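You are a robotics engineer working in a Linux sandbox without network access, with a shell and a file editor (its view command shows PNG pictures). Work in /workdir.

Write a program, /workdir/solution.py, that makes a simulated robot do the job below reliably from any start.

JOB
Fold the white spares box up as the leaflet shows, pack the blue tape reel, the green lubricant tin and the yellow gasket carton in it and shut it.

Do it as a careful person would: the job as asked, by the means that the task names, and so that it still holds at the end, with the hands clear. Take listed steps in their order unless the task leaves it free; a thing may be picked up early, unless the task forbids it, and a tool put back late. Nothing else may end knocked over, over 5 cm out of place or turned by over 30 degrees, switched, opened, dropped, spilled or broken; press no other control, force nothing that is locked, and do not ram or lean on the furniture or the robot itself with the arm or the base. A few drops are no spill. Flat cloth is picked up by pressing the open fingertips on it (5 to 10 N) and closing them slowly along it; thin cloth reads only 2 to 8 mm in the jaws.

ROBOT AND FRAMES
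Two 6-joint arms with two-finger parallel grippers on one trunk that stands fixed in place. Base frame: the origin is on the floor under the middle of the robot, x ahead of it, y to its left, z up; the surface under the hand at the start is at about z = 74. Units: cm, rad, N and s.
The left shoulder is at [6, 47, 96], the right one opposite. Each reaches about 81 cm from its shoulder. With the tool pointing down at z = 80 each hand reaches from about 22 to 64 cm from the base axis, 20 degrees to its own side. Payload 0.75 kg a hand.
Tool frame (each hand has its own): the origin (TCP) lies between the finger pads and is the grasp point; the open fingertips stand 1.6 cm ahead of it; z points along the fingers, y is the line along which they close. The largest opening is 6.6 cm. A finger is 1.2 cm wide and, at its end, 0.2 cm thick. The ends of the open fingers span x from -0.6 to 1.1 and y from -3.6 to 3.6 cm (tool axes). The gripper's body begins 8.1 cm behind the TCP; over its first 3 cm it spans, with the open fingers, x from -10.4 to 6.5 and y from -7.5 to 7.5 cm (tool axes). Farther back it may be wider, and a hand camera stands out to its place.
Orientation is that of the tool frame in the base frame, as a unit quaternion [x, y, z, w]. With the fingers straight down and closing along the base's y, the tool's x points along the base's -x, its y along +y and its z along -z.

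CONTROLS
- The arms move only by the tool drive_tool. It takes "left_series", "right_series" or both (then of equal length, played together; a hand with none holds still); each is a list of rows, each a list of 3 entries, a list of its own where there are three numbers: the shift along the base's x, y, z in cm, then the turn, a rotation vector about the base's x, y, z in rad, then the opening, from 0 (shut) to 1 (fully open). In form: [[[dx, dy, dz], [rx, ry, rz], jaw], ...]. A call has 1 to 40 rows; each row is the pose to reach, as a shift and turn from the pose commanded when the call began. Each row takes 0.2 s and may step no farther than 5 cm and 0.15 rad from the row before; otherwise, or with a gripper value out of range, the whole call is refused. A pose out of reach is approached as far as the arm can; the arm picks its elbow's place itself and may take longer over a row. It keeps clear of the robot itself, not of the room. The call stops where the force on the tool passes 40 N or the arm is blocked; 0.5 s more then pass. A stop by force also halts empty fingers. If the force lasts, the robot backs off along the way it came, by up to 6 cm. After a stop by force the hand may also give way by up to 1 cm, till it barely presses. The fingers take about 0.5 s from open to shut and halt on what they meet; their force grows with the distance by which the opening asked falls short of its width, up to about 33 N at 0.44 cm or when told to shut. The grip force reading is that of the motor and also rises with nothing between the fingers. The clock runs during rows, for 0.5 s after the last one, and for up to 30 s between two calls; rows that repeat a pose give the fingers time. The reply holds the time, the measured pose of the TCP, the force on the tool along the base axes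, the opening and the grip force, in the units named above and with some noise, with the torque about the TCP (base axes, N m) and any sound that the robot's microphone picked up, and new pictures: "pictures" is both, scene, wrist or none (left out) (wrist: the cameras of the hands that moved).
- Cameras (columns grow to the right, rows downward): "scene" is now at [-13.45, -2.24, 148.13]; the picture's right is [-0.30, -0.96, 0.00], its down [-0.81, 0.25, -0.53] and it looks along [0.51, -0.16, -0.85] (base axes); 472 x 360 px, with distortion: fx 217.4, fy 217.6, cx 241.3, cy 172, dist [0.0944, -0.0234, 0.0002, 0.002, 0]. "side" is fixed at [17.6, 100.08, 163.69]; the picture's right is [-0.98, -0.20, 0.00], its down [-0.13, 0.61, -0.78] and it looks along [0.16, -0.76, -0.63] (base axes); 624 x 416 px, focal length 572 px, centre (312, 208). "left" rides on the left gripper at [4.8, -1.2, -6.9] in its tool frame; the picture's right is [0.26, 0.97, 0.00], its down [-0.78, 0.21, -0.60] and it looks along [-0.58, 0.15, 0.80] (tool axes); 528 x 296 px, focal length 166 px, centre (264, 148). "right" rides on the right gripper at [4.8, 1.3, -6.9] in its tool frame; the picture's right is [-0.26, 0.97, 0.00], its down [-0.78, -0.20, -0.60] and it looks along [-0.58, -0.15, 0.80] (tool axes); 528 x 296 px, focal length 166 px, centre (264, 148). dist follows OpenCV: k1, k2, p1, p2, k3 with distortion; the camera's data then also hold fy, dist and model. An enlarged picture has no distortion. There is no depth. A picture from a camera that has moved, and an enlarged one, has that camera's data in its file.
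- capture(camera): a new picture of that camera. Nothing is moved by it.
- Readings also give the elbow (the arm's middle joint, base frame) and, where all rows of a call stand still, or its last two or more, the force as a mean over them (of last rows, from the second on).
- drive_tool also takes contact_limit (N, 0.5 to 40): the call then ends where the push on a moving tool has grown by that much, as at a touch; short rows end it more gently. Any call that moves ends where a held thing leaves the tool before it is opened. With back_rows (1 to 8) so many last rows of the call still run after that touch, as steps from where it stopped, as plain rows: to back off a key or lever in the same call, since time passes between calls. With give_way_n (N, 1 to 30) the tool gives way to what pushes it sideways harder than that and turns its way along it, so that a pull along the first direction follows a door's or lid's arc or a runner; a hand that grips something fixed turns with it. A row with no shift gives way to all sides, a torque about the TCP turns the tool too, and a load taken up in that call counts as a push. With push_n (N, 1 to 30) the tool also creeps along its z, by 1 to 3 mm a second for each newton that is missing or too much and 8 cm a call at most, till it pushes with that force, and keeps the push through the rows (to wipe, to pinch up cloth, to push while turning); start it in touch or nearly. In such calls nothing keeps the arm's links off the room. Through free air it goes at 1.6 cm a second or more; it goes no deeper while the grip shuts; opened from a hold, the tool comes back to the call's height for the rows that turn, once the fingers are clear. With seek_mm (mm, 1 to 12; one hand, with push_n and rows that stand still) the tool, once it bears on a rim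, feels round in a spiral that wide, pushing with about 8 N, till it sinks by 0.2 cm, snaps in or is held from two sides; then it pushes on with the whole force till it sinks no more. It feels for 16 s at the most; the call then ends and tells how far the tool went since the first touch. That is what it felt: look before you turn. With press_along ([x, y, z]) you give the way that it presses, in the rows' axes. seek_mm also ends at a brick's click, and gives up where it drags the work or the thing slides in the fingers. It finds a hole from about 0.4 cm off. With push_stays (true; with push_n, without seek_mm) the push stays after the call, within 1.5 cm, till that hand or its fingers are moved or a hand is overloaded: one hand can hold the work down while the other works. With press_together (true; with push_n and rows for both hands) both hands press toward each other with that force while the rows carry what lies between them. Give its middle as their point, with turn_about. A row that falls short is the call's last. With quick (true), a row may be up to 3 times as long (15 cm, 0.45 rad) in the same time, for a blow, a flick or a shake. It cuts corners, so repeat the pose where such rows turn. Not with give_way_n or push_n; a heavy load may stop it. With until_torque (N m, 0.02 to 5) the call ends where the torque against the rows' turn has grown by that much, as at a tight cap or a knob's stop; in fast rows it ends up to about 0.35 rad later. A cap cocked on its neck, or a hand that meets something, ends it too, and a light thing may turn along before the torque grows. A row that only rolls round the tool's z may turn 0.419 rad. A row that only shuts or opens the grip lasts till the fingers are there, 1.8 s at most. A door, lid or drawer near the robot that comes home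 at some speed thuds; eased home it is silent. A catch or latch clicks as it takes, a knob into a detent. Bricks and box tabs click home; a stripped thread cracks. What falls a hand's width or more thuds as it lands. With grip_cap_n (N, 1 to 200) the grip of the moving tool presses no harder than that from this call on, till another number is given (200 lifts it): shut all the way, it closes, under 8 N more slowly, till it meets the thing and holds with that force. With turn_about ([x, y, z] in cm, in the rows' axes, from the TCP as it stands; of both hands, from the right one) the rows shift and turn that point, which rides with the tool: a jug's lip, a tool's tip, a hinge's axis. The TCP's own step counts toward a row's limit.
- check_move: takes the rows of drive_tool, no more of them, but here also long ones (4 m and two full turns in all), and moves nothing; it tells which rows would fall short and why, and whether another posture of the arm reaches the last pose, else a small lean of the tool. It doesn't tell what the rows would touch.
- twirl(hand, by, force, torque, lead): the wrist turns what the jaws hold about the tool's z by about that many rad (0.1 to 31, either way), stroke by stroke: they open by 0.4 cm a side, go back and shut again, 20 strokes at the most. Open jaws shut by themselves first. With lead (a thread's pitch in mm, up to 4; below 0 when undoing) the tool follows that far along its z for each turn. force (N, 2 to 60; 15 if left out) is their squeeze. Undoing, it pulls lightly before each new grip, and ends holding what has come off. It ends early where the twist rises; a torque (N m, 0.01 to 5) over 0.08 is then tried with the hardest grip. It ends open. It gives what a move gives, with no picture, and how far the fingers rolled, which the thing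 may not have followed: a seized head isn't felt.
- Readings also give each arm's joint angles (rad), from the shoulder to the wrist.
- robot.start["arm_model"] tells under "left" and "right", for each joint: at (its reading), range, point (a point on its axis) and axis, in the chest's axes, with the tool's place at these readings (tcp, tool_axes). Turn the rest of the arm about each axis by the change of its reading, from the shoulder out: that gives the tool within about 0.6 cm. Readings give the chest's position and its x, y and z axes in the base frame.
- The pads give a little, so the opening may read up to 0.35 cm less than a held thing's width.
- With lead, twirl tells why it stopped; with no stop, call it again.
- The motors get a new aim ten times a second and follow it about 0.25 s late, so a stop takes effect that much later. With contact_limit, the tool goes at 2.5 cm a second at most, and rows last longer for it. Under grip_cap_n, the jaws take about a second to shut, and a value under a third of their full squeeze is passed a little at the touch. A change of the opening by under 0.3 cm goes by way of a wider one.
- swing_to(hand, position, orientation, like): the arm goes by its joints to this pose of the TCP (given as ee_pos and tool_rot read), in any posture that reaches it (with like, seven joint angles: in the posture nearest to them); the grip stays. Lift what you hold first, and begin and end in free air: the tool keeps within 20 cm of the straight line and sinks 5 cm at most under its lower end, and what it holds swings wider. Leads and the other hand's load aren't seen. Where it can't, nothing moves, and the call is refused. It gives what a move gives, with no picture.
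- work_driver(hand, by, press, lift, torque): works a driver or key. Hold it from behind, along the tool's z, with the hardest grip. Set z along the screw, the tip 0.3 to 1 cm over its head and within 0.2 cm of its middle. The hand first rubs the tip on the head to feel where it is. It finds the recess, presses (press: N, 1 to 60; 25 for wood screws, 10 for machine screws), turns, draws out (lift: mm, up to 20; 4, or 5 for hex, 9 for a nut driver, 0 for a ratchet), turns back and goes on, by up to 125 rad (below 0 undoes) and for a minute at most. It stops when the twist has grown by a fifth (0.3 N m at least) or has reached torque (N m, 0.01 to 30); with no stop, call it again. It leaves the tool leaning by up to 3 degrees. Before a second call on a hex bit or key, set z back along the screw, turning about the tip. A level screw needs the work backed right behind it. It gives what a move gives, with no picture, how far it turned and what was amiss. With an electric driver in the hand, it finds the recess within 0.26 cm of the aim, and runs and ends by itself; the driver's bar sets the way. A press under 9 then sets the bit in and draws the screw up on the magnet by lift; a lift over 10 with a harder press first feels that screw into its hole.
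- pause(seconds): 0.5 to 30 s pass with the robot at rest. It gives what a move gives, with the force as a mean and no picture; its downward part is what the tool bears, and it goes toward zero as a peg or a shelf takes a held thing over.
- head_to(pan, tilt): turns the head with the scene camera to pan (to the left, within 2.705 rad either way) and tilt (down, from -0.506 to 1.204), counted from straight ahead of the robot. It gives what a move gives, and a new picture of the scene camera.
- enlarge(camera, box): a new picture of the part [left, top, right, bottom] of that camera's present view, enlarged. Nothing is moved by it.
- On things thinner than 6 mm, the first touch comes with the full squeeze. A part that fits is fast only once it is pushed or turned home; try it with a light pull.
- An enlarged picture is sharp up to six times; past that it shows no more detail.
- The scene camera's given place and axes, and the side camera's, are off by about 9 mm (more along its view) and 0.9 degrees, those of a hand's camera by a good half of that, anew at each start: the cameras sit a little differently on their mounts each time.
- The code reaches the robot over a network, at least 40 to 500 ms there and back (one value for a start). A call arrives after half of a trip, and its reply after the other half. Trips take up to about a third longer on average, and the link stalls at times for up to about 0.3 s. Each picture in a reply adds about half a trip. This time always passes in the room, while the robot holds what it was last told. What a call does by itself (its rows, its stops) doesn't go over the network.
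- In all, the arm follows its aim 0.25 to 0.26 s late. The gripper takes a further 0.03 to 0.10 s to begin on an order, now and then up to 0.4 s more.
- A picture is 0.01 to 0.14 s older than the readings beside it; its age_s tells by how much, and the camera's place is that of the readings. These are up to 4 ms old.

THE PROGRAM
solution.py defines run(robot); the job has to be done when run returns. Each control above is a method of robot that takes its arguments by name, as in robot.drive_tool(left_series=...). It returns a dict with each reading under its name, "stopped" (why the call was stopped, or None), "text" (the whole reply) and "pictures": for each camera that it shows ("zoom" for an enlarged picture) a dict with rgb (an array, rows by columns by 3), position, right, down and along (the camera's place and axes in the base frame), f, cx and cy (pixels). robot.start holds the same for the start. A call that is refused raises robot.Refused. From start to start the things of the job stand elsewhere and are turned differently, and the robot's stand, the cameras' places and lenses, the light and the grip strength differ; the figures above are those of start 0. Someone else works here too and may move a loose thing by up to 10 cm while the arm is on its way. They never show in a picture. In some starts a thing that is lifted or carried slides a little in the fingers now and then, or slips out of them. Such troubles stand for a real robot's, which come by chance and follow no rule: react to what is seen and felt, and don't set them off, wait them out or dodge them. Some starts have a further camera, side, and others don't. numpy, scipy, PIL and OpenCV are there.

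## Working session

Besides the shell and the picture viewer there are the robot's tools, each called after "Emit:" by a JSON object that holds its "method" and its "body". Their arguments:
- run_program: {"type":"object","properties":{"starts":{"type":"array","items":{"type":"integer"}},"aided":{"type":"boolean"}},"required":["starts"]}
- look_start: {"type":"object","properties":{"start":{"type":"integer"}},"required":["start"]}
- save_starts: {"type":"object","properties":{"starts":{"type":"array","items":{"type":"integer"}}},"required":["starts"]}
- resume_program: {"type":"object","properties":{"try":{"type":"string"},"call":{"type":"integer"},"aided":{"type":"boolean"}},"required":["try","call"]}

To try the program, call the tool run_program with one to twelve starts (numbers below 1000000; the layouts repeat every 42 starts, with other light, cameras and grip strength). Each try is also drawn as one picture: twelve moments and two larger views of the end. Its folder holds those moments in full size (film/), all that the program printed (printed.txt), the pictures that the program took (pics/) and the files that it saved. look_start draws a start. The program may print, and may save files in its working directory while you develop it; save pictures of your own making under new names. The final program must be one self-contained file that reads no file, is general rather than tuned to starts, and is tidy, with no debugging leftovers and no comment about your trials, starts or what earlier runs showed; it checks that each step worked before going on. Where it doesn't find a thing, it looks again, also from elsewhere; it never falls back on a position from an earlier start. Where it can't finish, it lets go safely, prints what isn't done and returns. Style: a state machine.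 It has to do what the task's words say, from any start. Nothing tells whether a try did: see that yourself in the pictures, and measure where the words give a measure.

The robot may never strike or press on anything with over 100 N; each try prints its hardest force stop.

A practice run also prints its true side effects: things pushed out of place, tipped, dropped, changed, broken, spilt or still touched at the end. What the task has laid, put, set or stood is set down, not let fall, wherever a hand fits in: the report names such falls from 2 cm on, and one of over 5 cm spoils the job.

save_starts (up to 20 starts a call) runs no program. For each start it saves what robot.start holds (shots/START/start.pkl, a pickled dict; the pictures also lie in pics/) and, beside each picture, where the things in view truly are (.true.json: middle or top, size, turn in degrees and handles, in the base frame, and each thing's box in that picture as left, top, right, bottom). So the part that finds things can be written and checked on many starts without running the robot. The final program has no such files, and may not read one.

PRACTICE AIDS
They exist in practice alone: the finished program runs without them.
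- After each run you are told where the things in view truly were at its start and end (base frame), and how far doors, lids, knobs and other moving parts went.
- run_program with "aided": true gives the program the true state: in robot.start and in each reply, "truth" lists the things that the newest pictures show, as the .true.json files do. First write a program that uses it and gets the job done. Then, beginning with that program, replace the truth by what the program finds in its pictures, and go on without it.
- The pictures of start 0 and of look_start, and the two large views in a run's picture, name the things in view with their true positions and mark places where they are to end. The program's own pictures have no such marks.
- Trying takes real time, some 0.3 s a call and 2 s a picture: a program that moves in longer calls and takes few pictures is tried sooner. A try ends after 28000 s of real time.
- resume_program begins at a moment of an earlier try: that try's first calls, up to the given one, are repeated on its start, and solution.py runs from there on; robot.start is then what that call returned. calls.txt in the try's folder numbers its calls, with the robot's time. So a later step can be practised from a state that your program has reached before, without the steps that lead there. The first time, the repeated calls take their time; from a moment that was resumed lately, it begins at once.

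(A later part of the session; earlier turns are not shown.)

Emit:
{"method": "run_program", "body": {"starts": [36,37,38,39,40,41,0,1,5,8,10,12], "aided": true}}

```text
start 36: the program ran to its end; ended at 1897 s after 968 calls; force stops 0; side effects: none; picture: runs/095_start36/film.png
truly, at the start (base frame, cm): white spares box middle [37.5, 13.2, 74.1], turned -98.0 degrees; blue tape reel middle [26.6, -5.6, 74.8], turned -75.0 degrees; white spares box inside top [37.7, 13.2, 74.3], turned -98.0 degrees; green lubricant tin middle [50.1, -7.6, 74.9], turned 106.0 degrees; yellow gasket carton middle [37.9, -8.9, 74.9], turned 105.0 degrees; white spares box left side middle [39.1, 24.4, 74.1], turned to 0.0 degrees (shut 90.0, open 0.0); white spares box left front ear middle [30.9, 25.5, 74.1], turned to -0.0 degrees (shut 90.0, open 0.0); white spares box front wall middle [29.5, 14.3, 74.1], turned to -0.0 degrees (shut 90.0, open 0.0); white spares box left back ear middle [47.0, 23.2, 74.1], turned to 0.0 degrees (shut 90.0, open 0.0); white spares box wall top middle [27.1, 14.7, 74.1], turned to -0.0 degrees (shut 90.0, open 0.0); white spares box inner wall middle [24.6, 15.0, 74.1], turned to 0.0 degrees (shut 90.0, open 0.0); white spares box back wall middle [45.5, 12.1, 74.1], turned to -0.0 degrees (shut 90.0, open 0.0); black diffuser middle [27.3, -24.2, 75.2], turned -90.0 degrees; white spares box left lid wing middle [54.7, 21.1, 74.1], turned to 0.0 degrees (shut 90.0, open 0.0); black thumb knob middle [37.8, 41.8, 74.9], turned -90.0 degrees; white spares box right side middle [35.9, 2.0, 74.1], turned to 0.0 degrees (shut 90.0, open 0.0)
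truly, at the end (base frame, cm): white spares box middle [34.4, 1.1, 74.1], turned -8.0 degrees; blue tape reel middle [29.7, 1.9, 75.1], turned -62.0 degrees; white spares box inside top [34.5, 1.3, 74.3], turned -8.0 degrees; green lubricant tin middle [34.3, 4.0, 75.1], turned 155.0 degrees; yellow gasket carton middle [38.8, -0.2, 75.2], turned 174.0 degrees; black thumb knob middle [37.8, 41.8, 74.9], turned -90.0 degrees; clamp bridge middle [30.8, 45.0, 74.7], turned 0.0 degrees; cream impeller middle [27.3, -33.0, 75.0], turned -90.0 degrees; cream impeller middle [36.1, -33.0, 75.0], turned -73.0 degrees; clamp bridge middle [25.3, 45.0, 74.7], turned 0.0 degrees; blue valve cap middle [45.0, 41.8, 75.7], turned -90.0 degrees; black thumb knob middle [37.8, 48.2, 74.9], turned -90.0 degrees; black diffuser middle [27.3, -24.2, 75.2], turned -90.0 degrees; black diffuser middle [36.1, -24.2, 75.2], turned -90.0 degrees; blue valve cap middle [45.0, 48.2, 75.7], turned -90.0 degrees; cream impeller middle [44.9, -33.0, 75.0], turned -56.0 degrees
truly, parts that move: white spares box left side turns from 90 (shut) to 0 (open) degrees: 0 at the start, 0 to 159.2 on the way, 91.4 at the end; white spares box left front ear turns from 90 (shut) to 0 (open) degrees: -0 at the start, -73.8 to 154.4 on the way, 89.6 at the end; white spares box front wall turns from 90 (shut) to 0 (open) degrees: -0 at the start, -0.3 to 90.6 on the way, 89.4 at the end; white spares box left back ear turns from 90 (shut) to 0 (open) degrees: 0 at the start, -73.8 to 152.9 on the way, 89.4 at the end; white spares box wall top turns from 90 (shut) to 0 (open) degrees: -0 at the start, -0 to 98 on the way, 82.9 at the end; white spares box inner wall turns from 90 (shut) to 0 (open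) degrees: 0 at the start, 0 to 110.4 on the way, 96.1 at the end; white spares box back wall turns from 90 (shut) to 0 (open) degrees: -0 at the start, -0.2 to 90.6 on the way, 87.2 at the end; white spares box left lid wing turns from 90 (shut) to 0 (open) degrees: 0 at the start, 0 to 161.1 on the way, 92.3 at the end
done real 1796 survey1 clear4 sides8 ears8 crease5 front3 back3 wings6 tuck3 pack4 close2

start 37: the program ran to its end; ended at 1858 s after 954 calls; force stops 0; side effects: none; picture: runs/095_start37/film.png
truly, at the start (base frame, cm): white spares box middle [37.7, 15.0, 74.1], turned -103.0 degrees; blue tape reel middle [43.0, -5.5, 74.8], turned -3.0 degrees; white spares box inside top [37.9, 14.9, 74.3], turned -103.0 degrees; green lubricant tin middle [54.4, -5.9, 74.9], turned 70.0 degrees; yellow gasket carton middle [35.0, -5.0, 74.9], turned -55.0 degrees; white spares box left side middle [40.2, 26.0, 74.1], turned to 0.0 degrees (shut 90.0, open 0.0); white spares box front wall middle [29.8, 16.7, 74.1], turned to -0.0 degrees (shut 90.0, open 0.0); white spares box left front ear middle [32.1, 27.8, 74.1], turned to -0.0 degrees (shut 90.0, open 0.0); white spares box wall top middle [27.4, 17.2, 74.1], turned to -0.0 degrees (shut 90.0, open 0.0); white spares box back wall middle [45.6, 13.2, 74.1], turned to -0.0 degrees (shut 90.0, open 0.0); white spares box left back ear middle [48.0, 24.2, 74.1], turned to 0.0 degrees (shut 90.0, open 0.0); white spares box inner wall middle [25.0, 17.8, 74.1], turned to 0.0 degrees (shut 90.0, open 0.0); black thumb knob middle [37.8, 36.8, 74.9], turned -90.0 degrees; white spares box right side middle [35.3, 3.9, 74.1], turned to 0.0 degrees (shut 90.0, open 0.0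); blue valve cap middle [45.0, 36.8, 75.7], turned -90.0 degrees; white spares box right front ear middle [27.2, 5.7, 74.1], turned to -0.0 degrees (shut 90.0, open 0.0)
truly, at the end (base frame, cm): white spares box middle [34.6, 2.8, 74.1], turned -5.0 degrees; blue tape reel middle [29.8, 3.5, 75.1], turned 102.0 degrees; white spares box inside top [34.6, 3.0, 74.3], turned -5.0 degrees; green lubricant tin middle [34.9, 5.7, 75.1], turned 138.0 degrees; yellow gasket carton middle [39.3, 1.6, 75.2], turned -1.0 degrees; black diffuser middle [27.3, -29.2, 75.2], turned -90.0 degrees; black diffuser middle [36.1, -29.2, 75.2], turned -90.0 degrees; clamp bridge middle [30.8, 40.0, 74.7], turned 0.0 degrees; black thumb knob middle [37.8, 36.8, 74.9], turned -90.0 degrees; cream impeller middle [27.3, -38.0, 75.0], turned -90.0 degrees; cream impeller middle [36.1, -38.0, 75.0], turned -73.0 degrees; black thumb knob middle [37.8, 43.2, 74.9], turned -90.0 degrees; clamp bridge middle [25.3, 40.0, 74.7], turned 0.0 degrees; blue valve cap middle [45.0, 36.8, 75.7], turned -90.0 degrees; blue valve cap middle [45.0, 43.2, 75.7], turned -90.0 degrees; black diffuser middle [44.9, -29.2, 75.2], turned -90.0 degrees
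truly, parts that move: white spares box left side turns from 90 (shut) to 0 (open) degrees: 0 at the start, 0 to 157.1 on the way, 91.2 at the end; white spares box front wall turns from 90 (shut) to 0 (open) degrees: -0 at the start, -0.3 to 90.7 on the way, 89.4 at the end; white spares box left front ear turns from 90 (shut) to 0 (open) degrees: -0 at the start, -67 to 158.3 on the way, 89.6 at the end; white spares box wall top turns from 90 (shut) to 0 (open) degrees: -0 at the start, -0 to 97.7 on the way, 82.6 at the end; white spares box back wall turns from 90 (shut) to 0 (open) degrees: -0 at the start, -0.3 to 90.6 on the way, 87.1 at the end; white spares box left back ear turns from 90 (shut) to 0 (open) degrees: 0 at the start, -67 to 154.4 on the way, 89.4 at the end; white spares box inner wall turns from 90 (shut) to 0 (open) degrees: 0 at the start, -0.5 to 109.9 on the way, 96.4 at the end; white spares box right side turns from 90 (shut) to 0 (open) degrees: 0 at the start, 0 to 159.4 on the way, 89.3 at the end
done real 1747 survey1 clear4 sides5 ears6 crease5 front2 back3 wings10 tuck3 pack6 close2

start 38: the program ran to its end; ended at 2406 s after 1215 calls; force stops 0; side effects: none; picture: runs/095_start38/film.png
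truly, at the start (base frame, cm): white spares box middle [33.0, 20.9, 74.1], turned -60.0 degrees; blue tape reel middle [24.2, 2.1, 74.8], turned -111.0 degrees; white spares box inside top [33.2, 21.0, 74.3], turned -60.0 degrees; green lubricant tin middle [46.4, -1.5, 74.9], turned 126.0 degrees; yellow gasket carton middle [34.7, -4.5, 74.9], turned -103.0 degrees; white spares box left back ear middle [34.2, 34.7, 74.1], turned to 0.0 degrees (shut 90.0, open 0.0); white spares box left side middle [27.3, 30.7, 74.1], turned to 0.0 degrees (shut 90.0, open 0.0); white spares box back wall middle [40.0, 25.0, 74.1], turned to -0.0 degrees (shut 90.0, open 0.0); white spares box left lid wing middle [41.6, 37.8, 74.1], turned to 0.0 degrees (shut 90.0, open 0.0); white spares box lid middle [46.5, 28.8, 74.1], turned to -0.0 degrees (shut 90.0, open 0.0); black diffuser middle [31.1, -19.2, 75.2], turned -90.0 degrees; white spares box right front ear middle [31.6, 7.0, 74.1], turned to -0.0 degrees (shut 90.0, open 0.0); blue valve cap middle [40.0, 46.8, 75.7], turned -90.0 degrees; black diffuser middle [22.3, -19.2, 75.2], turned -90.0 degrees; black thumb knob middle [32.8, 46.8, 74.9], turned -90.0 degrees; white spares box left front ear middle [20.2, 26.4, 74.1], turned to -0.0 degrees (shut 90.0, open 0.0)
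truly, at the end (base frame, cm): white spares box middle [34.9, -0.2, 74.1], turned -8.0 degrees; blue tape reel middle [29.9, 0.2, 75.1], turned -142.0 degrees; white spares box inside top [34.9, 0.0, 74.3], turned -8.0 degrees; green lubricant tin middle [34.9, 3.0, 75.1], turned 46.0 degrees; yellow gasket carton middle [39.0, -1.6, 75.2], turned 172.0 degrees; black thumb knob middle [32.8, 46.8, 74.9], turned -90.0 degrees; blue valve cap middle [40.0, 46.8, 75.7], turned -90.0 degrees; cream impeller middle [31.1, -28.0, 75.0], turned -73.0 degrees; cream impeller middle [39.9, -28.0, 75.0], turned -56.0 degrees; clamp bridge middle [25.8, 50.0, 74.7], turned 0.0 degrees; cream impeller middle [22.3, -28.0, 75.0], turned -90.0 degrees; black thumb knob middle [32.8, 53.2, 74.9], turned -90.0 degrees; black diffuser middle [31.1, -19.2, 75.2], turned -90.0 degrees; blue valve cap middle [40.0, 53.2, 75.7], turned -90.0 degrees; blue valve cap middle [46.8, 46.8, 75.7], turned -90.0 degrees; clamp bridge middle [20.3, 50.0, 74.7], turned 0.0 degrees
truly, parts that move: white spares box left back ear turns from 90 (shut) to 0 (open) degrees: 0 at the start, -73.3 to 156.8 on the way, 89.3 at the end; white spares box left side turns from 90 (shut) to 0 (open) degrees: 0 at the start, 0 to 159 on the way, 89.3 at the end; white spares box back wall turns from 90 (shut) to 0 (open) degrees: -0 at the start, -0.3 to 90.6 on the way, 87.1 at the end; white spares box left lid wing turns from 90 (shut) to 0 (open) degrees: 0 at the start, -0.1 to 158.5 on the way, 90.8 at the end; white spares box lid turns from 90 (shut) to 0 (open) degrees: -0 at the start, -0.3 to 93.9 on the way, 93.9 at the end; white spares box right front ear turns from 90 (shut) to 0 (open)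 degrees: -0 at the start, -74.6 to 159.3 on the way, 89.6 at the end; white spares box left front ear turns from 90 (shut) to 0 (open) degrees: -0 at the start, -73.3 to 159.6 on the way, 89.5 at the end; white spares box lid flap turns from 90 (shut) to 0 (open) degrees: 0 at the start, -0.2 to 91.7 on the way, 85.6 at the end
done real 2239 survey1 clear4 sides10 ears6 crease7 front4 back3 wings7 tuck3 pack6 close3

start 39: the program ran to its end; ended at 1645 s after 829 calls; force stops 0; side effects: spares box is still touched; spares box inner is still touched; picture: runs/095_start39/film.png
truly, at the start (base frame, cm): white spares box middle [37.2, 13.3, 74.1], turned -89.0 degrees; blue tape reel middle [47.1, -4.7, 74.8], turned 77.0 degrees; white spares box inside top [37.4, 13.3, 74.3], turned -89.0 degrees; green lubricant tin middle [35.5, -11.3, 74.9], turned -99.0 degrees; yellow gasket carton middle [46.3, -14.0, 74.9], turned -88.0 degrees; white spares box left side middle [37.1, 24.6, 74.1], turned to 0.0 degrees (shut 90.0, open 0.0); white spares box left front ear middle [28.8, 24.5, 74.1], turned to -0.0 degrees (shut 90.0, open 0.0); white spares box front wall middle [29.2, 13.2, 74.1], turned to -0.0 degrees (shut 90.0, open 0.0); white spares box left back ear middle [45.1, 24.7, 74.1], turned to 0.0 degrees (shut 90.0, open 0.0); white spares box back wall middle [45.3, 13.4, 74.1], turned to -0.0 degrees (shut 90.0, open 0.0); white spares box wall top middle [26.7, 13.2, 74.1], turned to -0.0 degrees (shut 90.0, open 0.0); white spares box inner wall middle [24.2, 13.1, 74.1], turned to 0.0 degrees (shut 90.0, open 0.0); black thumb knob middle [37.8, 36.8, 74.9], turned -90.0 degrees; blue valve cap middle [45.0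, 36.8, 75.7], turned -90.0 degrees; white spares box left lid wing middle [53.0, 23.8, 74.1], turned to 0.0 degrees (shut 90.0, open 0.0); white spares box lid middle [52.9, 13.5, 74.1], turned to -0.0 degrees (shut 90.0, open 0.0)
truly, at the end (base frame, cm): white spares box middle [23.2, -30.7, 107.5], turned 84.0 degrees; blue tape reel middle [29.7, -19.3, 74.8], turned 80.0 degrees; white spares box inside top [23.0, -30.8, 107.7], turned 84.0 degrees; green lubricant tin middle [39.1, -17.8, 74.9], turned -107.0 degrees; yellow gasket carton middle [49.2, -14.6, 74.9], turned -88.0 degrees; white spares box front wall middle [29.0, -32.4, 109.1], turned to 89.8 degrees (shut 90.0, open 0.0); white spares box left front ear middle [28.1, -37.8, 105.5], turned to 89.5 degrees (shut 90.0, open 0.0); white spares box inner wall middle [28.4, -32.4, 109.3], turned to 107.5 degrees (shut 90.0, open 0.0); white spares box wall top middle [28.7, -33.6, 110.9], turned to 72.8 degrees (shut 90.0, open 0.0); white spares box right front ear middle [29.3, -27.0, 112.6], turned to 89.5 degrees (shut 90.0, open 0.0); white spares box left side middle [22.3, -39.6, 104.3], turned to 88.8 degrees (shut 90.0, open 0.0); white spares box left back ear middle [16.8, -37.1, 105.9], turned to 84.6 degrees (shut 90.0, open 0.0); white spares box right side middle [24.0, -24.3, 114.3], turned to 90.3 degrees (shut 90.0, open 0.0); white spares box back wall middle [15.1, -30.1, 107.9], turned to -0.9 degrees (shut 90.0, open 0.0); white spares box right back ear middle [18.0, -25.9, 113.2], turned to 85.2 degrees (shut 90.0, open 0.0); white spares box lid middle [7.6, -29.4, 108.1], turned to -0.6 degrees (shut 90.0, open 0.0)
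truly, parts that move: white spares box left side turns from 90 (shut) to 0 (open) degrees: 0 at the start, -0.1 to 151.2 on the way, 88.8 at the end; white spares box left front ear turns from 90 (shut) to 0 (open) degrees: -0 at the start, -47.6 to 158.6 on the way, 89.5 at the end; white spares box front wall turns from 90 (shut) to 0 (open) degrees: -0 at the start, -0.3 to 90.6 on the way, 89.8 at the end; white spares box left back ear turns from 90 (shut) to 0 (open) degrees: 0 at the start, -47.5 to 154 on the way, 84.6 at the end; white spares box back wall turns from 90 (shut) to 0 (open) degrees: -0 at the start, -1 to 4.7 on the way, -0.9 at the end; white spares box wall top turns from 90 (shut) to 0 (open) degrees: -0 at the start, -0 to 98 on the way, 72.8 at the end; white spares box inner wall turns from 90 (shut) to 0 (open) degrees: 0 at the start, 0 to 116.8 on the way, 107.5 at the end; white spares box left lid wing turns from 90 (shut) to 0 (open) degrees: 0 at the start, 0 to 0.1 on the way, 0.1 at the end
front real 2349 survey1 clear4 sides5 ears5 crease5 front24

start 40: the program ran to its end; ended at 2697 s after 1368 calls; force stops 3, the hardest at 41 N; side effects: none; picture: runs/095_start40/film.png
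truly, at the start (base frame, cm): white spares box middle [36.4, 8.9, 74.1], turned -93.0 degrees; blue tape reel middle [63.4, -10.5, 74.8], turned 148.0 degrees; white spares box inside top [36.5, 8.9, 74.3], turned -93.0 degrees; green lubricant tin middle [55.2, -13.0, 74.9], turned 71.0 degrees; yellow gasket carton middle [34.0, -13.0, 74.9], turned -153.0 degrees; white spares box front wall middle [28.3, 9.4, 74.1], turned to -0.0 degrees (shut 90.0, open 0.0); white spares box wall top middle [25.8, 9.5, 74.1], turned to -0.0 degrees (shut 90.0, open 0.0); white spares box inner wall middle [23.4, 9.6, 74.1], turned to -0.0 degrees (shut 90.0, open 0.0); black diffuser middle [32.3, -29.2, 75.2], turned -90.0 degrees; white spares box right front ear middle [27.4, -1.9, 74.1], turned to -0.0 degrees (shut 90.0, open 0.0); black diffuser middle [41.1, -29.2, 75.2], turned -90.0 degrees; white spares box right side middle [35.7, -2.4, 74.1], turned to 0.0 degrees (shut 90.0, open 0.0); white spares box left front ear middle [28.8, 20.6, 74.1], turned to -0.0 degrees (shut 90.0, open 0.0); white spares box left side middle [37.0, 20.2, 74.1], turned to 0.0 degrees (shut 90.0, open 0.0); white spares box back wall middle [44.4, 8.4, 74.1], turned to -0.0 degrees (shut 90.0, open 0.0); black diffuser middle [49.9, -29.2, 75.2], turned -90.0 degrees
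truly, at the end (base frame, cm): white spares box middle [34.3, 2.2, 74.1], turned -8.0 degrees; blue tape reel middle [29.8, 2.1, 75.1], turned 113.0 degrees; white spares box inside top [34.3, 2.3, 74.3], turned -8.0 degrees; green lubricant tin middle [34.2, 5.3, 75.1], turned 47.0 degrees; yellow gasket carton middle [39.2, 0.5, 75.2], turned 174.0 degrees; black diffuser middle [32.3, -29.2, 75.2], turned -90.0 degrees; clamp bridge middle [30.3, 40.0, 74.7], turned 0.0 degrees; clamp bridge middle [35.8, 40.0, 74.7], turned 0.0 degrees; cream impeller middle [32.3, -38.0, 75.0], turned -90.0 degrees; black diffuser middle [41.1, -29.2, 75.2], turned -90.0 degrees; black thumb knob middle [42.8, 36.8, 74.9], turned -90.0 degrees; cream impeller middle [41.1, -38.0, 75.0], turned -73.0 degrees; black thumb knob middle [42.8, 43.2, 74.9], turned -90.0 degrees; blue valve cap middle [50.0, 36.8, 75.7], turned -90.0 degrees; blue valve cap middle [50.0, 43.2, 75.7], turned -90.0 degrees; black diffuser middle [49.9, -29.2, 75.2], turned -90.0 degrees
truly, parts that move: white spares box front wall turns from 90 (shut) to 0 (open) degrees: -0 at the start, -0.3 to 90.7 on the way, 89.4 at the end; white spares box wall top turns from 90 (shut) to 0 (open) degrees: -0 at the start, -0.1 to 98 on the way, 94.6 at the end; white spares box inner wall turns from 90 (shut) to 0 (open) degrees: -0 at the start, -0.2 to 110.8 on the way, 84.4 at the end; white spares box right front ear turns from 90 (shut) to 0 (open) degrees: -0 at the start, -65.8 to 157.9 on the way, 89.6 at the end; white spares box right side turns from 90 (shut) to 0 (open) degrees: 0 at the start, -0.2 to 156.7 on the way, 91 at the end; white spares box left front ear turns from 90 (shut) to 0 (open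) degrees: -0 at the start, -76.6 to 159.4 on the way, 89.6 at the end; white spares box left side turns from 90 (shut) to 0 (open) degrees: 0 at the start, 0 to 160.1 on the way, 91.5 at the end; white spares box back wall turns from 90 (shut) to 0 (open) degrees: -0 at the start, -0.2 to 90.6 on the way, 87.1 at the end
done real 2417 survey1 clear2 sides15 ears6 crease5 front4 back3 wings9 tuck3 pack7 close2

start 41: the program ran to its end; ended at 2657 s after 1330 calls; force stops 2, the hardest at 51 N; side effects: none; picture: runs/095_start41/film.png
truly, at the start (base frame, cm): white spares box middle [32.3, 7.8, 74.1], turned -52.0 degrees; blue tape reel middle [37.5, -10.4, 74.8], turned 100.0 degrees; white spares box inside top [32.5, 7.9, 74.3], turned -52.0 degrees; green lubricant tin middle [54.5, 2.2, 74.9], turned -77.0 degrees; yellow gasket carton middle [46.6, -13.4, 74.9], turned 149.0 degrees; white spares box right front ear middle [32.9, -6.2, 74.1], turned to -0.0 degrees (shut 90.0, open 0.0); white spares box back wall middle [38.7, 12.8, 74.1], turned to -0.0 degrees (shut 90.0, open 0.0); white spares box left side middle [25.3, 16.7, 74.1], turned to 0.0 degrees (shut 90.0, open 0.0); white spares box left back ear middle [31.6, 21.6, 74.1], turned to 0.0 degrees (shut 90.0, open 0.0); white spares box right side middle [39.4, -1.1, 74.1], turned to 0.0 degrees (shut 90.0, open 0.0); white spares box lid middle [44.6, 17.5, 74.1], turned to -0.0 degrees (shut 90.0, open 0.0); white spares box front wall middle [26.0, 2.8, 74.1], turned to -0.0 degrees (shut 90.0, open 0.0); white spares box left lid wing middle [38.5, 25.7, 74.1], turned to 0.0 degrees (shut 90.0, open 0.0); white spares box right back ear middle [45.6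, 3.9, 74.1], turned to 0.0 degrees (shut 90.0, open 0.0); white spares box wall top middle [24.1, 1.2, 74.1], turned to -0.0 degrees (shut 90.0, open 0.0); white spares box left front ear middle [18.8, 11.5, 74.1], turned to -0.0 degrees (shut 90.0, open 0.0)
truly, at the end (base frame, cm): white spares box middle [35.6, 2.3, 74.1], turned -5.0 degrees; blue tape reel middle [30.9, 2.2, 75.1], turned 53.0 degrees; white spares box inside top [35.6, 2.5, 74.3], turned -5.0 degrees; green lubricant tin middle [34.7, 5.5, 75.1], turned -94.0 degrees; yellow gasket carton middle [39.6, 1.1, 75.2], turned 175.0 degrees; black diffuser middle [36.1, -29.2, 75.2], turned -90.0 degrees; black diffuser middle [27.3, -29.2, 75.2], turned -90.0 degrees; clamp bridge middle [30.8, 40.0, 74.7], turned 0.0 degrees; cream impeller middle [36.1, -38.0, 75.0], turned -73.0 degrees; black thumb knob middle [37.8, 36.8, 74.9], turned -90.0 degrees; cream impeller middle [27.3, -38.0, 75.0], turned -90.0 degrees; clamp bridge middle [25.3, 40.0, 74.7], turned 0.0 degrees; black thumb knob middle [37.8, 43.2, 74.9], turned -90.0 degrees; blue valve cap middle [45.0, 36.8, 75.7], turned -90.0 degrees; black diffuser middle [44.9, -29.2, 75.2], turned -90.0 degrees; blue valve cap middle [45.0, 43.2, 75.7], turned -90.0 degrees
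truly, parts that move: white spares box right front ear turns from 90 (shut) to 0 (open) degrees: -0 at the start, -77.5 to 156.2 on the way, 89.6 at the end; white spares box back wall turns from 90 (shut) to 0 (open) degrees: -0 at the start, -1.1 to 90.8 on the way, 87.1 at the end; white spares box left side turns from 90 (shut) to 0 (open) degrees: 0 at the start, 0 to 159.3 on the way, 91 at the end; white spares box left back ear turns from 90 (shut) to 0 (open) degrees: 0 at the start, -74 to 155 on the way, 89.4 at the end; white spares box right side turns from 90 (shut) to 0 (open) degrees: 0 at the start, 0 to 160.4 on the way, 91.4 at the end; white spares box lid turns from 90 (shut) to 0 (open) degrees: -0 at the start, -0.3 to 93.9 on the way, 93.9 at the end; white spares box front wall turns from 90 (shut) to 0 (open) degrees: -0 at the start, -0.2 to 90.7 on the way, 89.3 at the end; white spares box left lid wing turns from 90 (shut) to 0 (open) degrees: 0 at the start, -0.2 to 160 on the way, 91.7 at the end
done real 2323 survey1 clear4 sides6 ears7 crease5 front14 back3 wings9 tuck3 pack4 close2

start 0: the program ran to its end; ended at 2105 s after 1157 calls; force stops 1, the hardest at 40 N; side effects: none; picture: runs/095_start0/film.png
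truly, at the start (base frame, cm): white spares box middle [33.5, 11.3, 74.1], turned -81.0 degrees; blue tape reel middle [42.2, -10.7, 74.8], turned -2.0 degrees; white spares box inside top [33.7, 11.3, 74.3], turned -81.0 degrees; green lubricant tin middle [50.9, -6.8, 74.9], turned -97.0 degrees; yellow gasket carton middle [25.6, -13.5, 74.9], turned 143.0 degrees; white spares box back wall middle [41.5, 12.6, 74.1], turned to -0.0 degrees (shut 90.0, open 0.0); white spares box left back ear middle [39.6, 23.7, 74.1], turned to 0.0 degrees (shut 90.0, open 0.0); white spares box left side middle [31.7, 22.5, 74.1], turned to 0.0 degrees (shut 90.0, open 0.0); white spares box lid middle [48.9, 13.8, 74.1], turned to -0.0 degrees (shut 90.0, open 0.0); white spares box left lid wing middle [47.5, 24.0, 74.1], turned to 0.0 degrees (shut 90.0, open 0.0); white spares box front wall middle [25.5, 10.0, 74.1], turned to -0.0 degrees (shut 90.0, open 0.0); white spares box left front ear middle [23.5, 21.1, 74.1], turned to -0.0 degrees (shut 90.0, open 0.0); white spares box right back ear middle [43.2, 1.5, 74.1], turned to 0.0 degrees (shut 90.0, open 0.0); white spares box wall top middle [23.1, 9.6, 74.1], turned to -0.0 degrees (shut 90.0, open 0.0); white spares box right side middle [35.3, 0.1, 74.1], turned to 0.0 degrees (shut 90.0, open 0.0); black diffuser middle [36.1, -29.2, 75.2], turned -90.0 degrees
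truly, at the end (base frame, cm): white spares box middle [33.4, -0.9, 74.1], turned -8.0 degrees; blue tape reel middle [28.6, -0.7, 75.1], turned -12.0 degrees; white spares box inside top [33.4, -0.7, 74.3], turned -8.0 degrees; green lubricant tin middle [33.0, 2.1, 75.1], turned 161.0 degrees; yellow gasket carton middle [37.4, -2.5, 75.2], turned 172.0 degrees; clamp bridge middle [30.8, 40.0, 74.7], turned 0.0 degrees; clamp bridge middle [25.3, 40.0, 74.7], turned 0.0 degrees; black thumb knob middle [37.8, 36.8, 74.9], turned -90.0 degrees; black thumb knob middle [37.8, 43.2, 74.9], turned -90.0 degrees; black diffuser middle [27.3, -29.2, 75.2], turned -90.0 degrees; black diffuser middle [36.1, -29.2, 75.2], turned -90.0 degrees; cream impeller middle [27.3, -38.0, 75.0], turned -90.0 degrees; blue valve cap middle [45.0, 36.8, 75.7], turned -90.0 degrees; cream impeller middle [36.1, -38.0, 75.0], turned -73.0 degrees; blue valve cap middle [45.0, 43.2, 75.7], turned -90.0 degrees; black diffuser middle [44.9, -29.2, 75.2], turned -90.0 degrees
truly, parts that move: white spares box back wall turns from 90 (shut) to 0 (open) degrees: -0 at the start, -0.6 to 90.6 on the way, 85.1 at the end; white spares box left back ear turns from 90 (shut) to 0 (open) degrees: 0 at the start, -74.7 to 153.4 on the way, 89.2 at the end; white spares box left side turns from 90 (shut) to 0 (open) degrees: 0 at the start, -0.1 to 159.5 on the way, 90.1 at the end; white spares box lid turns from 90 (shut) to 0 (open) degrees: -0 at the start, -0.3 to 77.7 on the way, 77.5 at the end; white spares box left lid wing turns from 90 (shut) to 0 (open) degrees: 0 at the start, 0 to 164.8 on the way, 95.4 at the end; white spares box front wall turns from 90 (shut) to 0 (open)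 degrees: -0 at the start, -0.3 to 90.8 on the way, 89.3 at the end; white spares box left front ear turns from 90 (shut) to 0 (open) degrees: -0 at the start, -74.7 to 157.8 on the way, 89.5 at the end; white spares box right back ear turns from 90 (shut) to 0 (open) degrees: 0 at the start, -71.9 to 157.5 on the way, 89.2 at the end
close real 2102 survey1 clear4 sides5 ears6 crease5 front3 back3 wings6 tuck3 pack4 close12

start 1: the program ran to its end; ended at 2293 s after 1130 calls; force stops 1, the hardest at 40 N; side effects: none; picture: runs/095_start1/film.png
truly, at the start (base frame, cm): white spares box middle [36.8, 10.7, 74.1], turned -86.0 degrees; blue tape reel middle [36.2, -11.1, 74.8], turned 43.0 degrees; white spares box inside top [36.9, 10.7, 74.3], turned -86.0 degrees; green lubricant tin middle [50.0, -6.0, 74.9], turned 155.0 degrees; yellow gasket carton middle [58.4, -14.0, 74.9], turned 104.0 degrees; white spares box left side middle [36.0, 22.0, 74.1], turned to 0.0 degrees (shut 90.0, open 0.0); white spares box left back ear middle [44.0, 22.5, 74.1], turned to 0.0 degrees (shut 90.0, open 0.0); white spares box back wall middle [44.8, 11.2, 74.1], turned to -0.0 degrees (shut 90.0, open 0.0); white spares box left front ear middle [27.8, 21.4, 74.1], turned to -0.0 degrees (shut 90.0, open 0.0); white spares box front wall middle [28.7, 10.1, 74.1], turned to -0.0 degrees (shut 90.0, open 0.0); white spares box wall top middle [26.2, 10.0, 74.1], turned to -0.0 degrees (shut 90.0, open 0.0); white spares box left lid wing middle [51.9, 22.0, 74.1], turned to 0.0 degrees (shut 90.0, open 0.0); white spares box inner wall middle [23.8, 9.8, 74.1], turned to 0.0 degrees (shut 90.0, open 0.0); white spares box lid middle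 [52.4, 11.7, 74.1], turned to -0.0 degrees (shut 90.0, open 0.0); black diffuser middle [36.1, -29.2, 75.2], turned -90.0 degrees; black thumb knob middle [37.8, 36.8, 74.9], turned -90.0 degrees
truly, at the end (base frame, cm): white spares box middle [35.5, 0.3, 74.1], turned -9.0 degrees; blue tape reel middle [30.7, 0.9, 75.1], turned 9.0 degrees; white spares box inside top [35.5, 0.4, 74.3], turned -9.0 degrees; green lubricant tin middle [35.0, 3.6, 75.1], turned 124.0 degrees; yellow gasket carton middle [39.3, -0.6, 75.2], turned 176.0 degrees; black diffuser middle [36.1, -29.2, 75.2], turned -90.0 degrees; black diffuser middle [27.3, -29.2, 75.2], turned -90.0 degrees; clamp bridge middle [30.8, 40.0, 74.7], turned 0.0 degrees; cream impeller middle [36.1, -38.0, 75.0], turned -73.0 degrees; cream impeller middle [27.3, -38.0, 75.0], turned -90.0 degrees; black thumb knob middle [37.8, 36.8, 74.9], turned -90.0 degrees; black thumb knob middle [37.8, 43.2, 74.9], turned -90.0 degrees; clamp bridge middle [25.3, 40.0, 74.7], turned 0.0 degrees; blue valve cap middle [45.0, 36.8, 75.7], turned -90.0 degrees; black diffuser middle [44.9, -29.2, 75.2], turned -90.0 degrees; blue valve cap middle [45.0, 43.2, 75.7], turned -90.0 degrees
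truly, parts that move: white spares box left side turns from 90 (shut) to 0 (open) degrees: 0 at the start, 0 to 159 on the way, 90.9 at the end; white spares box left back ear turns from 90 (shut) to 0 (open) degrees: 0 at the start, -73.3 to 156.2 on the way, 89.4 at the end; white spares box back wall turns from 90 (shut) to 0 (open) degrees: -0 at the start, -0.4 to 90.6 on the way, 87.1 at the end; white spares box left front ear turns from 90 (shut) to 0 (open) degrees: -0 at the start, -73.3 to 156.2 on the way, 89.6 at the end; white spares box front wall turns from 90 (shut) to 0 (open) degrees: -0 at the start, -0.3 to 91 on the way, 89.4 at the end; white spares box wall top turns from 90 (shut) to 0 (open) degrees: -0 at the start, -0 to 97.8 on the way, 81.7 at the end; white spares box left lid wing turns from 90 (shut) to 0 (open) degrees: 0 at the start, -0.1 to 159.1 on the way, 91.8 at the end; white spares box inner wall turns from 90 (shut) to 0 (open) degrees: 0 at the start, 0 to 110.8 on the way, 97.3 at the end
done real 2030 survey1 clear3 sides8 ears6 crease5 front4 back3 wings7 tuck3 pack5 close3

start 5: the program ran to its end; ended at 2751 s after 1211 calls; force stops 2, the hardest at 41 N; side effects: none; picture: runs/095_start5/film.png
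truly, at the start (base frame, cm): white spares box middle [33.5, 28.4, 74.1], turned -73.0 degrees; blue tape reel middle [50.4, 8.7, 74.8], turned 58.0 degrees; white spares box inside top [33.6, 28.5, 74.3], turned -73.0 degrees; green lubricant tin middle [39.1, 7.2, 74.9], turned 12.0 degrees; yellow gasket carton middle [32.6, -0.7, 74.9], turned -38.0 degrees; white spares box right front ear middle [28.9, 15.1, 74.1], turned to -0.0 degrees (shut 90.0, open 0.0); black diffuser middle [31.1, -14.2, 75.2], turned -90.0 degrees; black diffuser middle [22.3, -14.2, 75.2], turned -90.0 degrees; black diffuser middle [39.9, -14.2, 75.2], turned -90.0 degrees; white spares box right side middle [36.8, 17.6, 74.1], turned to 0.0 degrees (shut 90.0, open 0.0); white spares box back wall middle [41.2, 30.8, 74.1], turned to -0.0 degrees (shut 90.0, open 0.0); white spares box left back ear middle [37.7, 41.6, 74.1], turned to 0.0 degrees (shut 90.0, open 0.0); white spares box left side middle [30.1, 39.2, 74.1], turned to 0.0 degrees (shut 90.0, open 0.0); white spares box left lid wing middle [45.5, 43.0, 74.1], turned to 0.0 degrees (shut 90.0, open 0.0); white spares box lid middle [48.4, 33.1, 74.1], turned to -0.0 degrees (shut 90.0, open 0.0); blue valve cap middle [40.0, 51.8, 75.7], turned -90.0 degrees
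truly, at the end (base frame, cm): white spares box middle [34.0, 1.8, 74.1], turned -7.0 degrees; blue tape reel middle [28.9, 2.2, 75.1], turned 155.0 degrees; white spares box inside top [34.0, 2.0, 74.3], turned -7.0 degrees; green lubricant tin middle [33.5, 4.9, 75.1], turned -55.0 degrees; yellow gasket carton middle [38.1, 0.2, 75.2], turned -7.0 degrees; cream impeller middle [31.1, -23.0, 75.0], turned -73.0 degrees; black thumb knob middle [32.8, 51.8, 74.9], turned -90.0 degrees; blue valve cap middle [40.0, 51.8, 75.7], turned -90.0 degrees; cream impeller middle [39.9, -23.0, 75.0], turned -56.0 degrees; cream impeller middle [22.3, -23.0, 75.0], turned -90.0 degrees; clamp bridge middle [25.8, 55.0, 74.7], turned 0.0 degrees; blue valve cap middle [46.8, 51.8, 75.7], turned -90.0 degrees; black diffuser middle [31.0, -14.2, 75.2], turned -89.0 degrees; black thumb knob middle [32.8, 58.2, 74.9], turned -90.0 degrees; clamp bridge middle [20.3, 55.0, 74.7], turned 0.0 degrees; blue valve cap middle [40.0, 58.2, 75.7], turned -90.0 degrees
truly, parts that move: white spares box right front ear turns from 90 (shut) to 0 (open) degrees: -0 at the start, -69.6 to 157.8 on the way, 89.6 at the end; white spares box right side turns from 90 (shut) to 0 (open) degrees: 0 at the start, 0 to 157.9 on the way, 91 at the end; white spares box back wall turns from 90 (shut) to 0 (open) degrees: -0 at the start, -0.2 to 90.6 on the way, 87.1 at the end; white spares box left back ear turns from 90 (shut) to 0 (open) degrees: 0 at the start, -72.8 to 152.5 on the way, 89.4 at the end; white spares box left side turns from 90 (shut) to 0 (open) degrees: 0 at the start, -0.1 to 158.9 on the way, 91.3 at the end; white spares box left lid wing turns from 90 (shut) to 0 (open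) degrees: 0 at the start, 0 to 160 on the way, 92.5 at the end; white spares box lid turns from 90 (shut) to 0 (open) degrees: -0 at the start, -0.2 to 94.2 on the way, 94.2 at the end; white spares box inner wall turns from 90 (shut) to 0 (open) degrees: 0 at the start, -0.2 to 110.7 on the way, 91.4 at the end
done real 2596 survey1 clear6 sides8 ears9 crease6 front13 back3 wings5 tuck3 pack4 close3

start 8: the program ran to its end; ended at 2549 s after 1164 calls; force stops 0; side effects: none; picture: runs/095_start8/film.png
truly, at the start (base frame, cm): white spares box middle [35.8, 15.3, 74.1], turned -66.0 degrees; blue tape reel middle [23.2, 0.0, 74.8], turned 8.0 degrees; white spares box inside top [35.9, 15.4, 74.3], turned -66.0 degrees; green lubricant tin middle [37.1, -2.3, 74.9], turned -39.0 degrees; yellow gasket carton middle [45.6, -9.4, 74.9], turned 132.0 degrees; black diffuser middle [39.9, -24.2, 75.2], turned -90.0 degrees; black diffuser middle [31.1, -24.2, 75.2], turned -90.0 degrees; black diffuser middle [48.7, -24.2, 75.2], turned -90.0 degrees; cream impeller middle [39.9, -33.0, 75.0], turned -56.0 degrees; black diffuser middle [22.3, -24.2, 75.2], turned -90.0 degrees; cream impeller middle [31.1, -33.0, 75.0], turned -73.0 degrees; white spares box right front ear middle [32.7, 1.6, 74.1], turned to -0.0 degrees (shut 90.0, open 0.0); cream impeller middle [48.7, -33.0, 75.0], turned -39.0 degrees; white spares box right side middle [40.3, 4.9, 74.1], turned to 0.0 degrees (shut 90.0, open 0.0); white spares box front wall middle [28.4, 12.1, 74.1], turned to -0.0 degrees (shut 90.0, open 0.0); white spares box wall top middle [26.1, 11.1, 74.1], turned to -0.0 degrees (shut 90.0, open 0.0)
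truly, at the end (base frame, cm): white spares box middle [34.8, 1.3, 74.1], turned -6.0 degrees; blue tape reel middle [30.4, 2.1, 75.1], turned -67.0 degrees; white spares box inside top [34.8, 1.5, 74.3], turned -6.0 degrees; green lubricant tin middle [35.4, 3.9, 75.1], turned -115.0 degrees; yellow gasket carton middle [39.5, -0.5, 75.2], turned 174.0 degrees; black thumb knob middle [32.8, 41.8, 74.9], turned -90.0 degrees; blue valve cap middle [40.0, 41.8, 75.7], turned -90.0 degrees; cream impeller middle [31.1, -33.0, 75.0], turned -73.0 degrees; clamp bridge middle [25.8, 45.0, 74.7], turned 0.0 degrees; black diffuser middle [31.1, -24.2, 75.2], turned -90.0 degrees; black thumb knob middle [32.8, 48.2, 74.9], turned -90.0 degrees; cream impeller middle [39.9, -33.0, 75.0], turned -56.0 degrees; blue valve cap middle [40.0, 48.2, 75.7], turned -90.0 degrees; black diffuser middle [39.9, -24.2, 75.2], turned -90.0 degrees; cream impeller middle [22.3, -33.0, 75.0], turned -90.0 degrees; clamp bridge middle [20.3, 45.0, 74.7], turned 0.0 degrees
truly, parts that move: white spares box right front ear turns from 90 (shut) to 0 (open) degrees: -0 at the start, -72 to 159 on the way, 89.6 at the end; white spares box right side turns from 90 (shut) to 0 (open) degrees: 0 at the start, 0 to 158.6 on the way, 90.5 at the end; white spares box front wall turns from 90 (shut) to 0 (open) degrees: -0 at the start, -0.2 to 90.7 on the way, 89.4 at the end; white spares box wall top turns from 90 (shut) to 0 (open) degrees: -0 at the start, -0 to 98.7 on the way, 80.9 at the end; white spares box left lid wing turns from 90 (shut) to 0 (open) degrees: 0 at the start, -0.2 to 164.8 on the way, 95.3 at the end; white spares box left back ear turns from 90 (shut) to 0 (open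) degrees: 0 at the start, -65 to 152.8 on the way, 89.4 at the end; white spares box lid turns from 90 (shut) to 0 (open) degrees: -0 at the start, -0.4 to 94 on the way, 94 at the end; white spares box left side turns from 90 (shut) to 0 (open) degrees: 0 at the start, 0 to 156.5 on the way, 90.9 at the end
done real 2352 survey1 clear4 sides7 ears6 crease6 front5 back3 wings10 tuck3 pack6 close3

start 10: the program ran to its end; ended at 1690 s after 889 calls; force stops 1, the hardest at 40 N; side effects: none; picture: runs/095_start10/film.png
truly, at the start (base frame, cm): white spares box middle [44.9, 10.3, 74.1], turned 3.0 degrees; blue tape reel middle [32.3, -7.4, 74.8], turned -166.0 degrees; white spares box inside top [44.9, 10.5, 74.3], turned 3.0 degrees; green lubricant tin middle [44.9, -12.2, 74.9], turned -114.0 degrees; yellow gasket carton middle [62.5, -13.3, 74.9], turned -23.0 degrees; black diffuser middle [36.1, -29.2, 75.2], turned -90.0 degrees; black diffuser middle [27.3, -29.2, 75.2], turned -90.0 degrees; white spares box left back ear middle [33.2, 17.8, 74.1], turned to 0.0 degrees (shut 90.0, open 0.0); white spares box left front ear middle [34.0, 1.5, 74.1], turned to -0.0 degrees (shut 90.0, open 0.0); white spares box left side middle [33.6, 9.8, 74.1], turned to 0.0 degrees (shut 90.0, open 0.0); white spares box inner wall middle [45.5, -2.7, 74.1], turned to 0.0 degrees (shut 90.0, open 0.0); white spares box left lid wing middle [33.9, 25.7, 74.1], turned to 0.0 degrees (shut 90.0, open 0.0); black diffuser middle [44.9, -29.2, 75.2], turned -90.0 degrees; white spares box wall top middle [45.4, -0.2, 74.1], turned to -0.0 degrees (shut 90.0, open 0.0); white spares box back wall middle [44.5, 18.4, 74.1], turned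 to -0.0 degrees (shut 90.0, open 0.0); white spares box front wall middle [45.3, 2.2, 74.1], turned to -0.0 degrees (shut 90.0, open 0.0)
truly, at the end (base frame, cm): white spares box middle [35.6, 3.7, 74.1], turned -6.0 degrees; blue tape reel middle [30.7, 2.8, 75.1], turned 101.0 degrees; white spares box inside top [35.6, 3.9, 74.3], turned -6.0 degrees; green lubricant tin middle [34.9, 6.5, 75.1], turned -115.0 degrees; yellow gasket carton middle [40.0, 3.5, 75.2], turned -5.0 degrees; clamp bridge middle [30.8, 40.0, 74.7], turned 0.0 degrees; black thumb knob middle [37.8, 36.8, 74.9], turned -90.0 degrees; black diffuser middle [36.1, -29.2, 75.2], turned -90.0 degrees; black diffuser middle [27.3, -29.2, 75.2], turned -90.0 degrees; black thumb knob middle [37.8, 43.2, 74.9], turned -90.0 degrees; clamp bridge middle [25.3, 40.0, 74.7], turned 0.0 degrees; cream impeller middle [36.1, -38.0, 75.0], turned -73.0 degrees; cream impeller middle [27.3, -38.0, 75.0], turned -90.0 degrees; blue valve cap middle [45.0, 36.8, 75.7], turned -90.0 degrees; blue valve cap middle [45.0, 43.2, 75.7], turned -90.0 degrees; black diffuser middle [44.9, -29.2, 75.2], turned -90.0 degrees
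truly, parts that move: white spares box left back ear turns from 90 (shut) to 0 (open) degrees: 0 at the start, -71.4 to 151.5 on the way, 89.4 at the end; white spares box left front ear turns from 90 (shut) to 0 (open) degrees: -0 at the start, -71.4 to 154.7 on the way, 89.6 at the end; white spares box left side turns from 90 (shut) to 0 (open) degrees: 0 at the start, 0 to 158.6 on the way, 91.3 at the end; white spares box inner wall turns from 90 (shut) to 0 (open) degrees: 0 at the start, -0.1 to 109.2 on the way, 96.3 at the end; white spares box left lid wing turns from 90 (shut) to 0 (open) degrees: 0 at the start, -0.1 to 160.7 on the way, 92.5 at the end; white spares box wall top turns from 90 (shut) to 0 (open) degrees: -0 at the start, -0 to 98 on the way, 82.6 at the end; white spares box back wall turns from 90 (shut) to 0 (open) degrees: -0 at the start, -0.1 to 90.6 on the way, 87.1 at the end; white spares box front wall turns from 90 (shut) to 0 (open) degrees: -0 at the start, -0.2 to 90.6 on the way, 89.4 at the end
done real 1543 survey1 clear3 sides6 ears5 crease4 front2 back3 wings6 tuck3 pack6 close3

start 12: the program ran to its end; ended at 2307 s after 1123 calls; force stops 2, the hardest at 40 N; side effects: none; picture: runs/095_start12/film.png
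truly, at the start (base frame, cm): white spares box middle [26.9, 3.9, 74.1], turned -87.0 degrees; blue tape reel middle [57.2, -16.6, 74.8], turned 87.0 degrees; white spares box inside top [27.1, 3.9, 74.3], turned -87.0 degrees; green lubricant tin middle [55.4, -8.2, 74.9], turned -151.0 degrees; yellow gasket carton middle [35.8, -13.2, 74.9], turned -71.0 degrees; black diffuser middle [36.1, -29.2, 75.2], turned -90.0 degrees; black diffuser middle [44.9, -29.2, 75.2], turned -90.0 degrees; white spares box left back ear middle [34.3, 15.6, 74.1], turned to 0.0 degrees (shut 90.0, open 0.0); white spares box back wall middle [35.0, 4.3, 74.1], turned to -0.0 degrees (shut 90.0, open 0.0); white spares box left side middle [26.3, 15.2, 74.1], turned to 0.0 degrees (shut 90.0, open 0.0); white spares box left lid wing middle [42.2, 15.0, 74.1], turned to 0.0 degrees (shut 90.0, open 0.0); white spares box lid middle [42.5, 4.8, 74.1], turned to -0.0 degrees (shut 90.0, open 0.0); black diffuser middle [27.3, -29.2, 75.2], turned -90.0 degrees; white spares box right back ear middle [35.6, -6.9, 74.1], turned to 0.0 degrees (shut 90.0, open 0.0); black diffuser middle [53.7, -29.2, 75.2], turned -90.0 degrees; white spares box right lid wing middle [43.3, -5.5, 74.1], turned to 0.0 degrees (shut 90.0, open 0.0)
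truly, at the end (base frame, cm): white spares box middle [35.0, 0.6, 74.1], turned -8.0 degrees; blue tape reel middle [29.8, 1.0, 75.1], turned -157.0 degrees; white spares box inside top [35.0, 0.8, 74.3], turned -8.0 degrees; green lubricant tin middle [34.6, 3.4, 75.1], turned -124.0 degrees; yellow gasket carton middle [39.1, -1.0, 75.2], turned -6.0 degrees; clamp bridge middle [30.8, 40.0, 74.7], turned 0.0 degrees; black diffuser middle [36.1, -29.2, 75.2], turned -90.0 degrees; black diffuser middle [27.3, -29.2, 75.2], turned -90.0 degrees; black thumb knob middle [37.8, 36.8, 74.9], turned -90.0 degrees; clamp bridge middle [25.3, 40.0, 74.7], turned 0.0 degrees; cream impeller middle [36.1, -38.0, 75.0], turned -73.0 degrees; black thumb knob middle [37.8, 43.2, 74.9], turned -90.0 degrees; cream impeller middle [27.3, -38.0, 75.0], turned -90.0 degrees; blue valve cap middle [45.0, 36.8, 75.7], turned -90.0 degrees; blue valve cap middle [45.0, 43.2, 75.7], turned -90.0 degrees; black diffuser middle [44.9, -29.2, 75.2], turned -90.0 degrees
truly, parts that move: white spares box left back ear turns from 90 (shut) to 0 (open) degrees: 0 at the start, -74.6 to 155.1 on the way, 89.4 at the end; white spares box back wall turns from 90 (shut) to 0 (open) degrees: -0 at the start, -0.7 to 91 on the way, 87 at the end; white spares box left side turns from 90 (shut) to 0 (open) degrees: 0 at the start, -0.1 to 159.5 on the way, 90.9 at the end; white spares box left lid wing turns from 90 (shut) to 0 (open) degrees: 0 at the start, -0.2 to 161.3 on the way, 93.2 at the end; white spares box lid turns from 90 (shut) to 0 (open) degrees: -0 at the start, -0.3 to 92.7 on the way, 92.7 at the end; white spares box right back ear turns from 90 (shut) to 0 (open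) degrees: 0 at the start, -71 to 153.5 on the way, 89.4 at the end; white spares box right lid wing turns from 90 (shut) to 0 (open) degrees: 0 at the start, 0 to 154.8 on the way, 88.7 at the end; white spares box right side turns from 90 (shut) to 0 (open) degrees: 0 at the start, -0.1 to 158.3 on the way, 89.1 at the end
done real 1997 survey1 clear3 sides6 ears6 crease5 front4 back3 wings10 tuck3 pack4 close3
```

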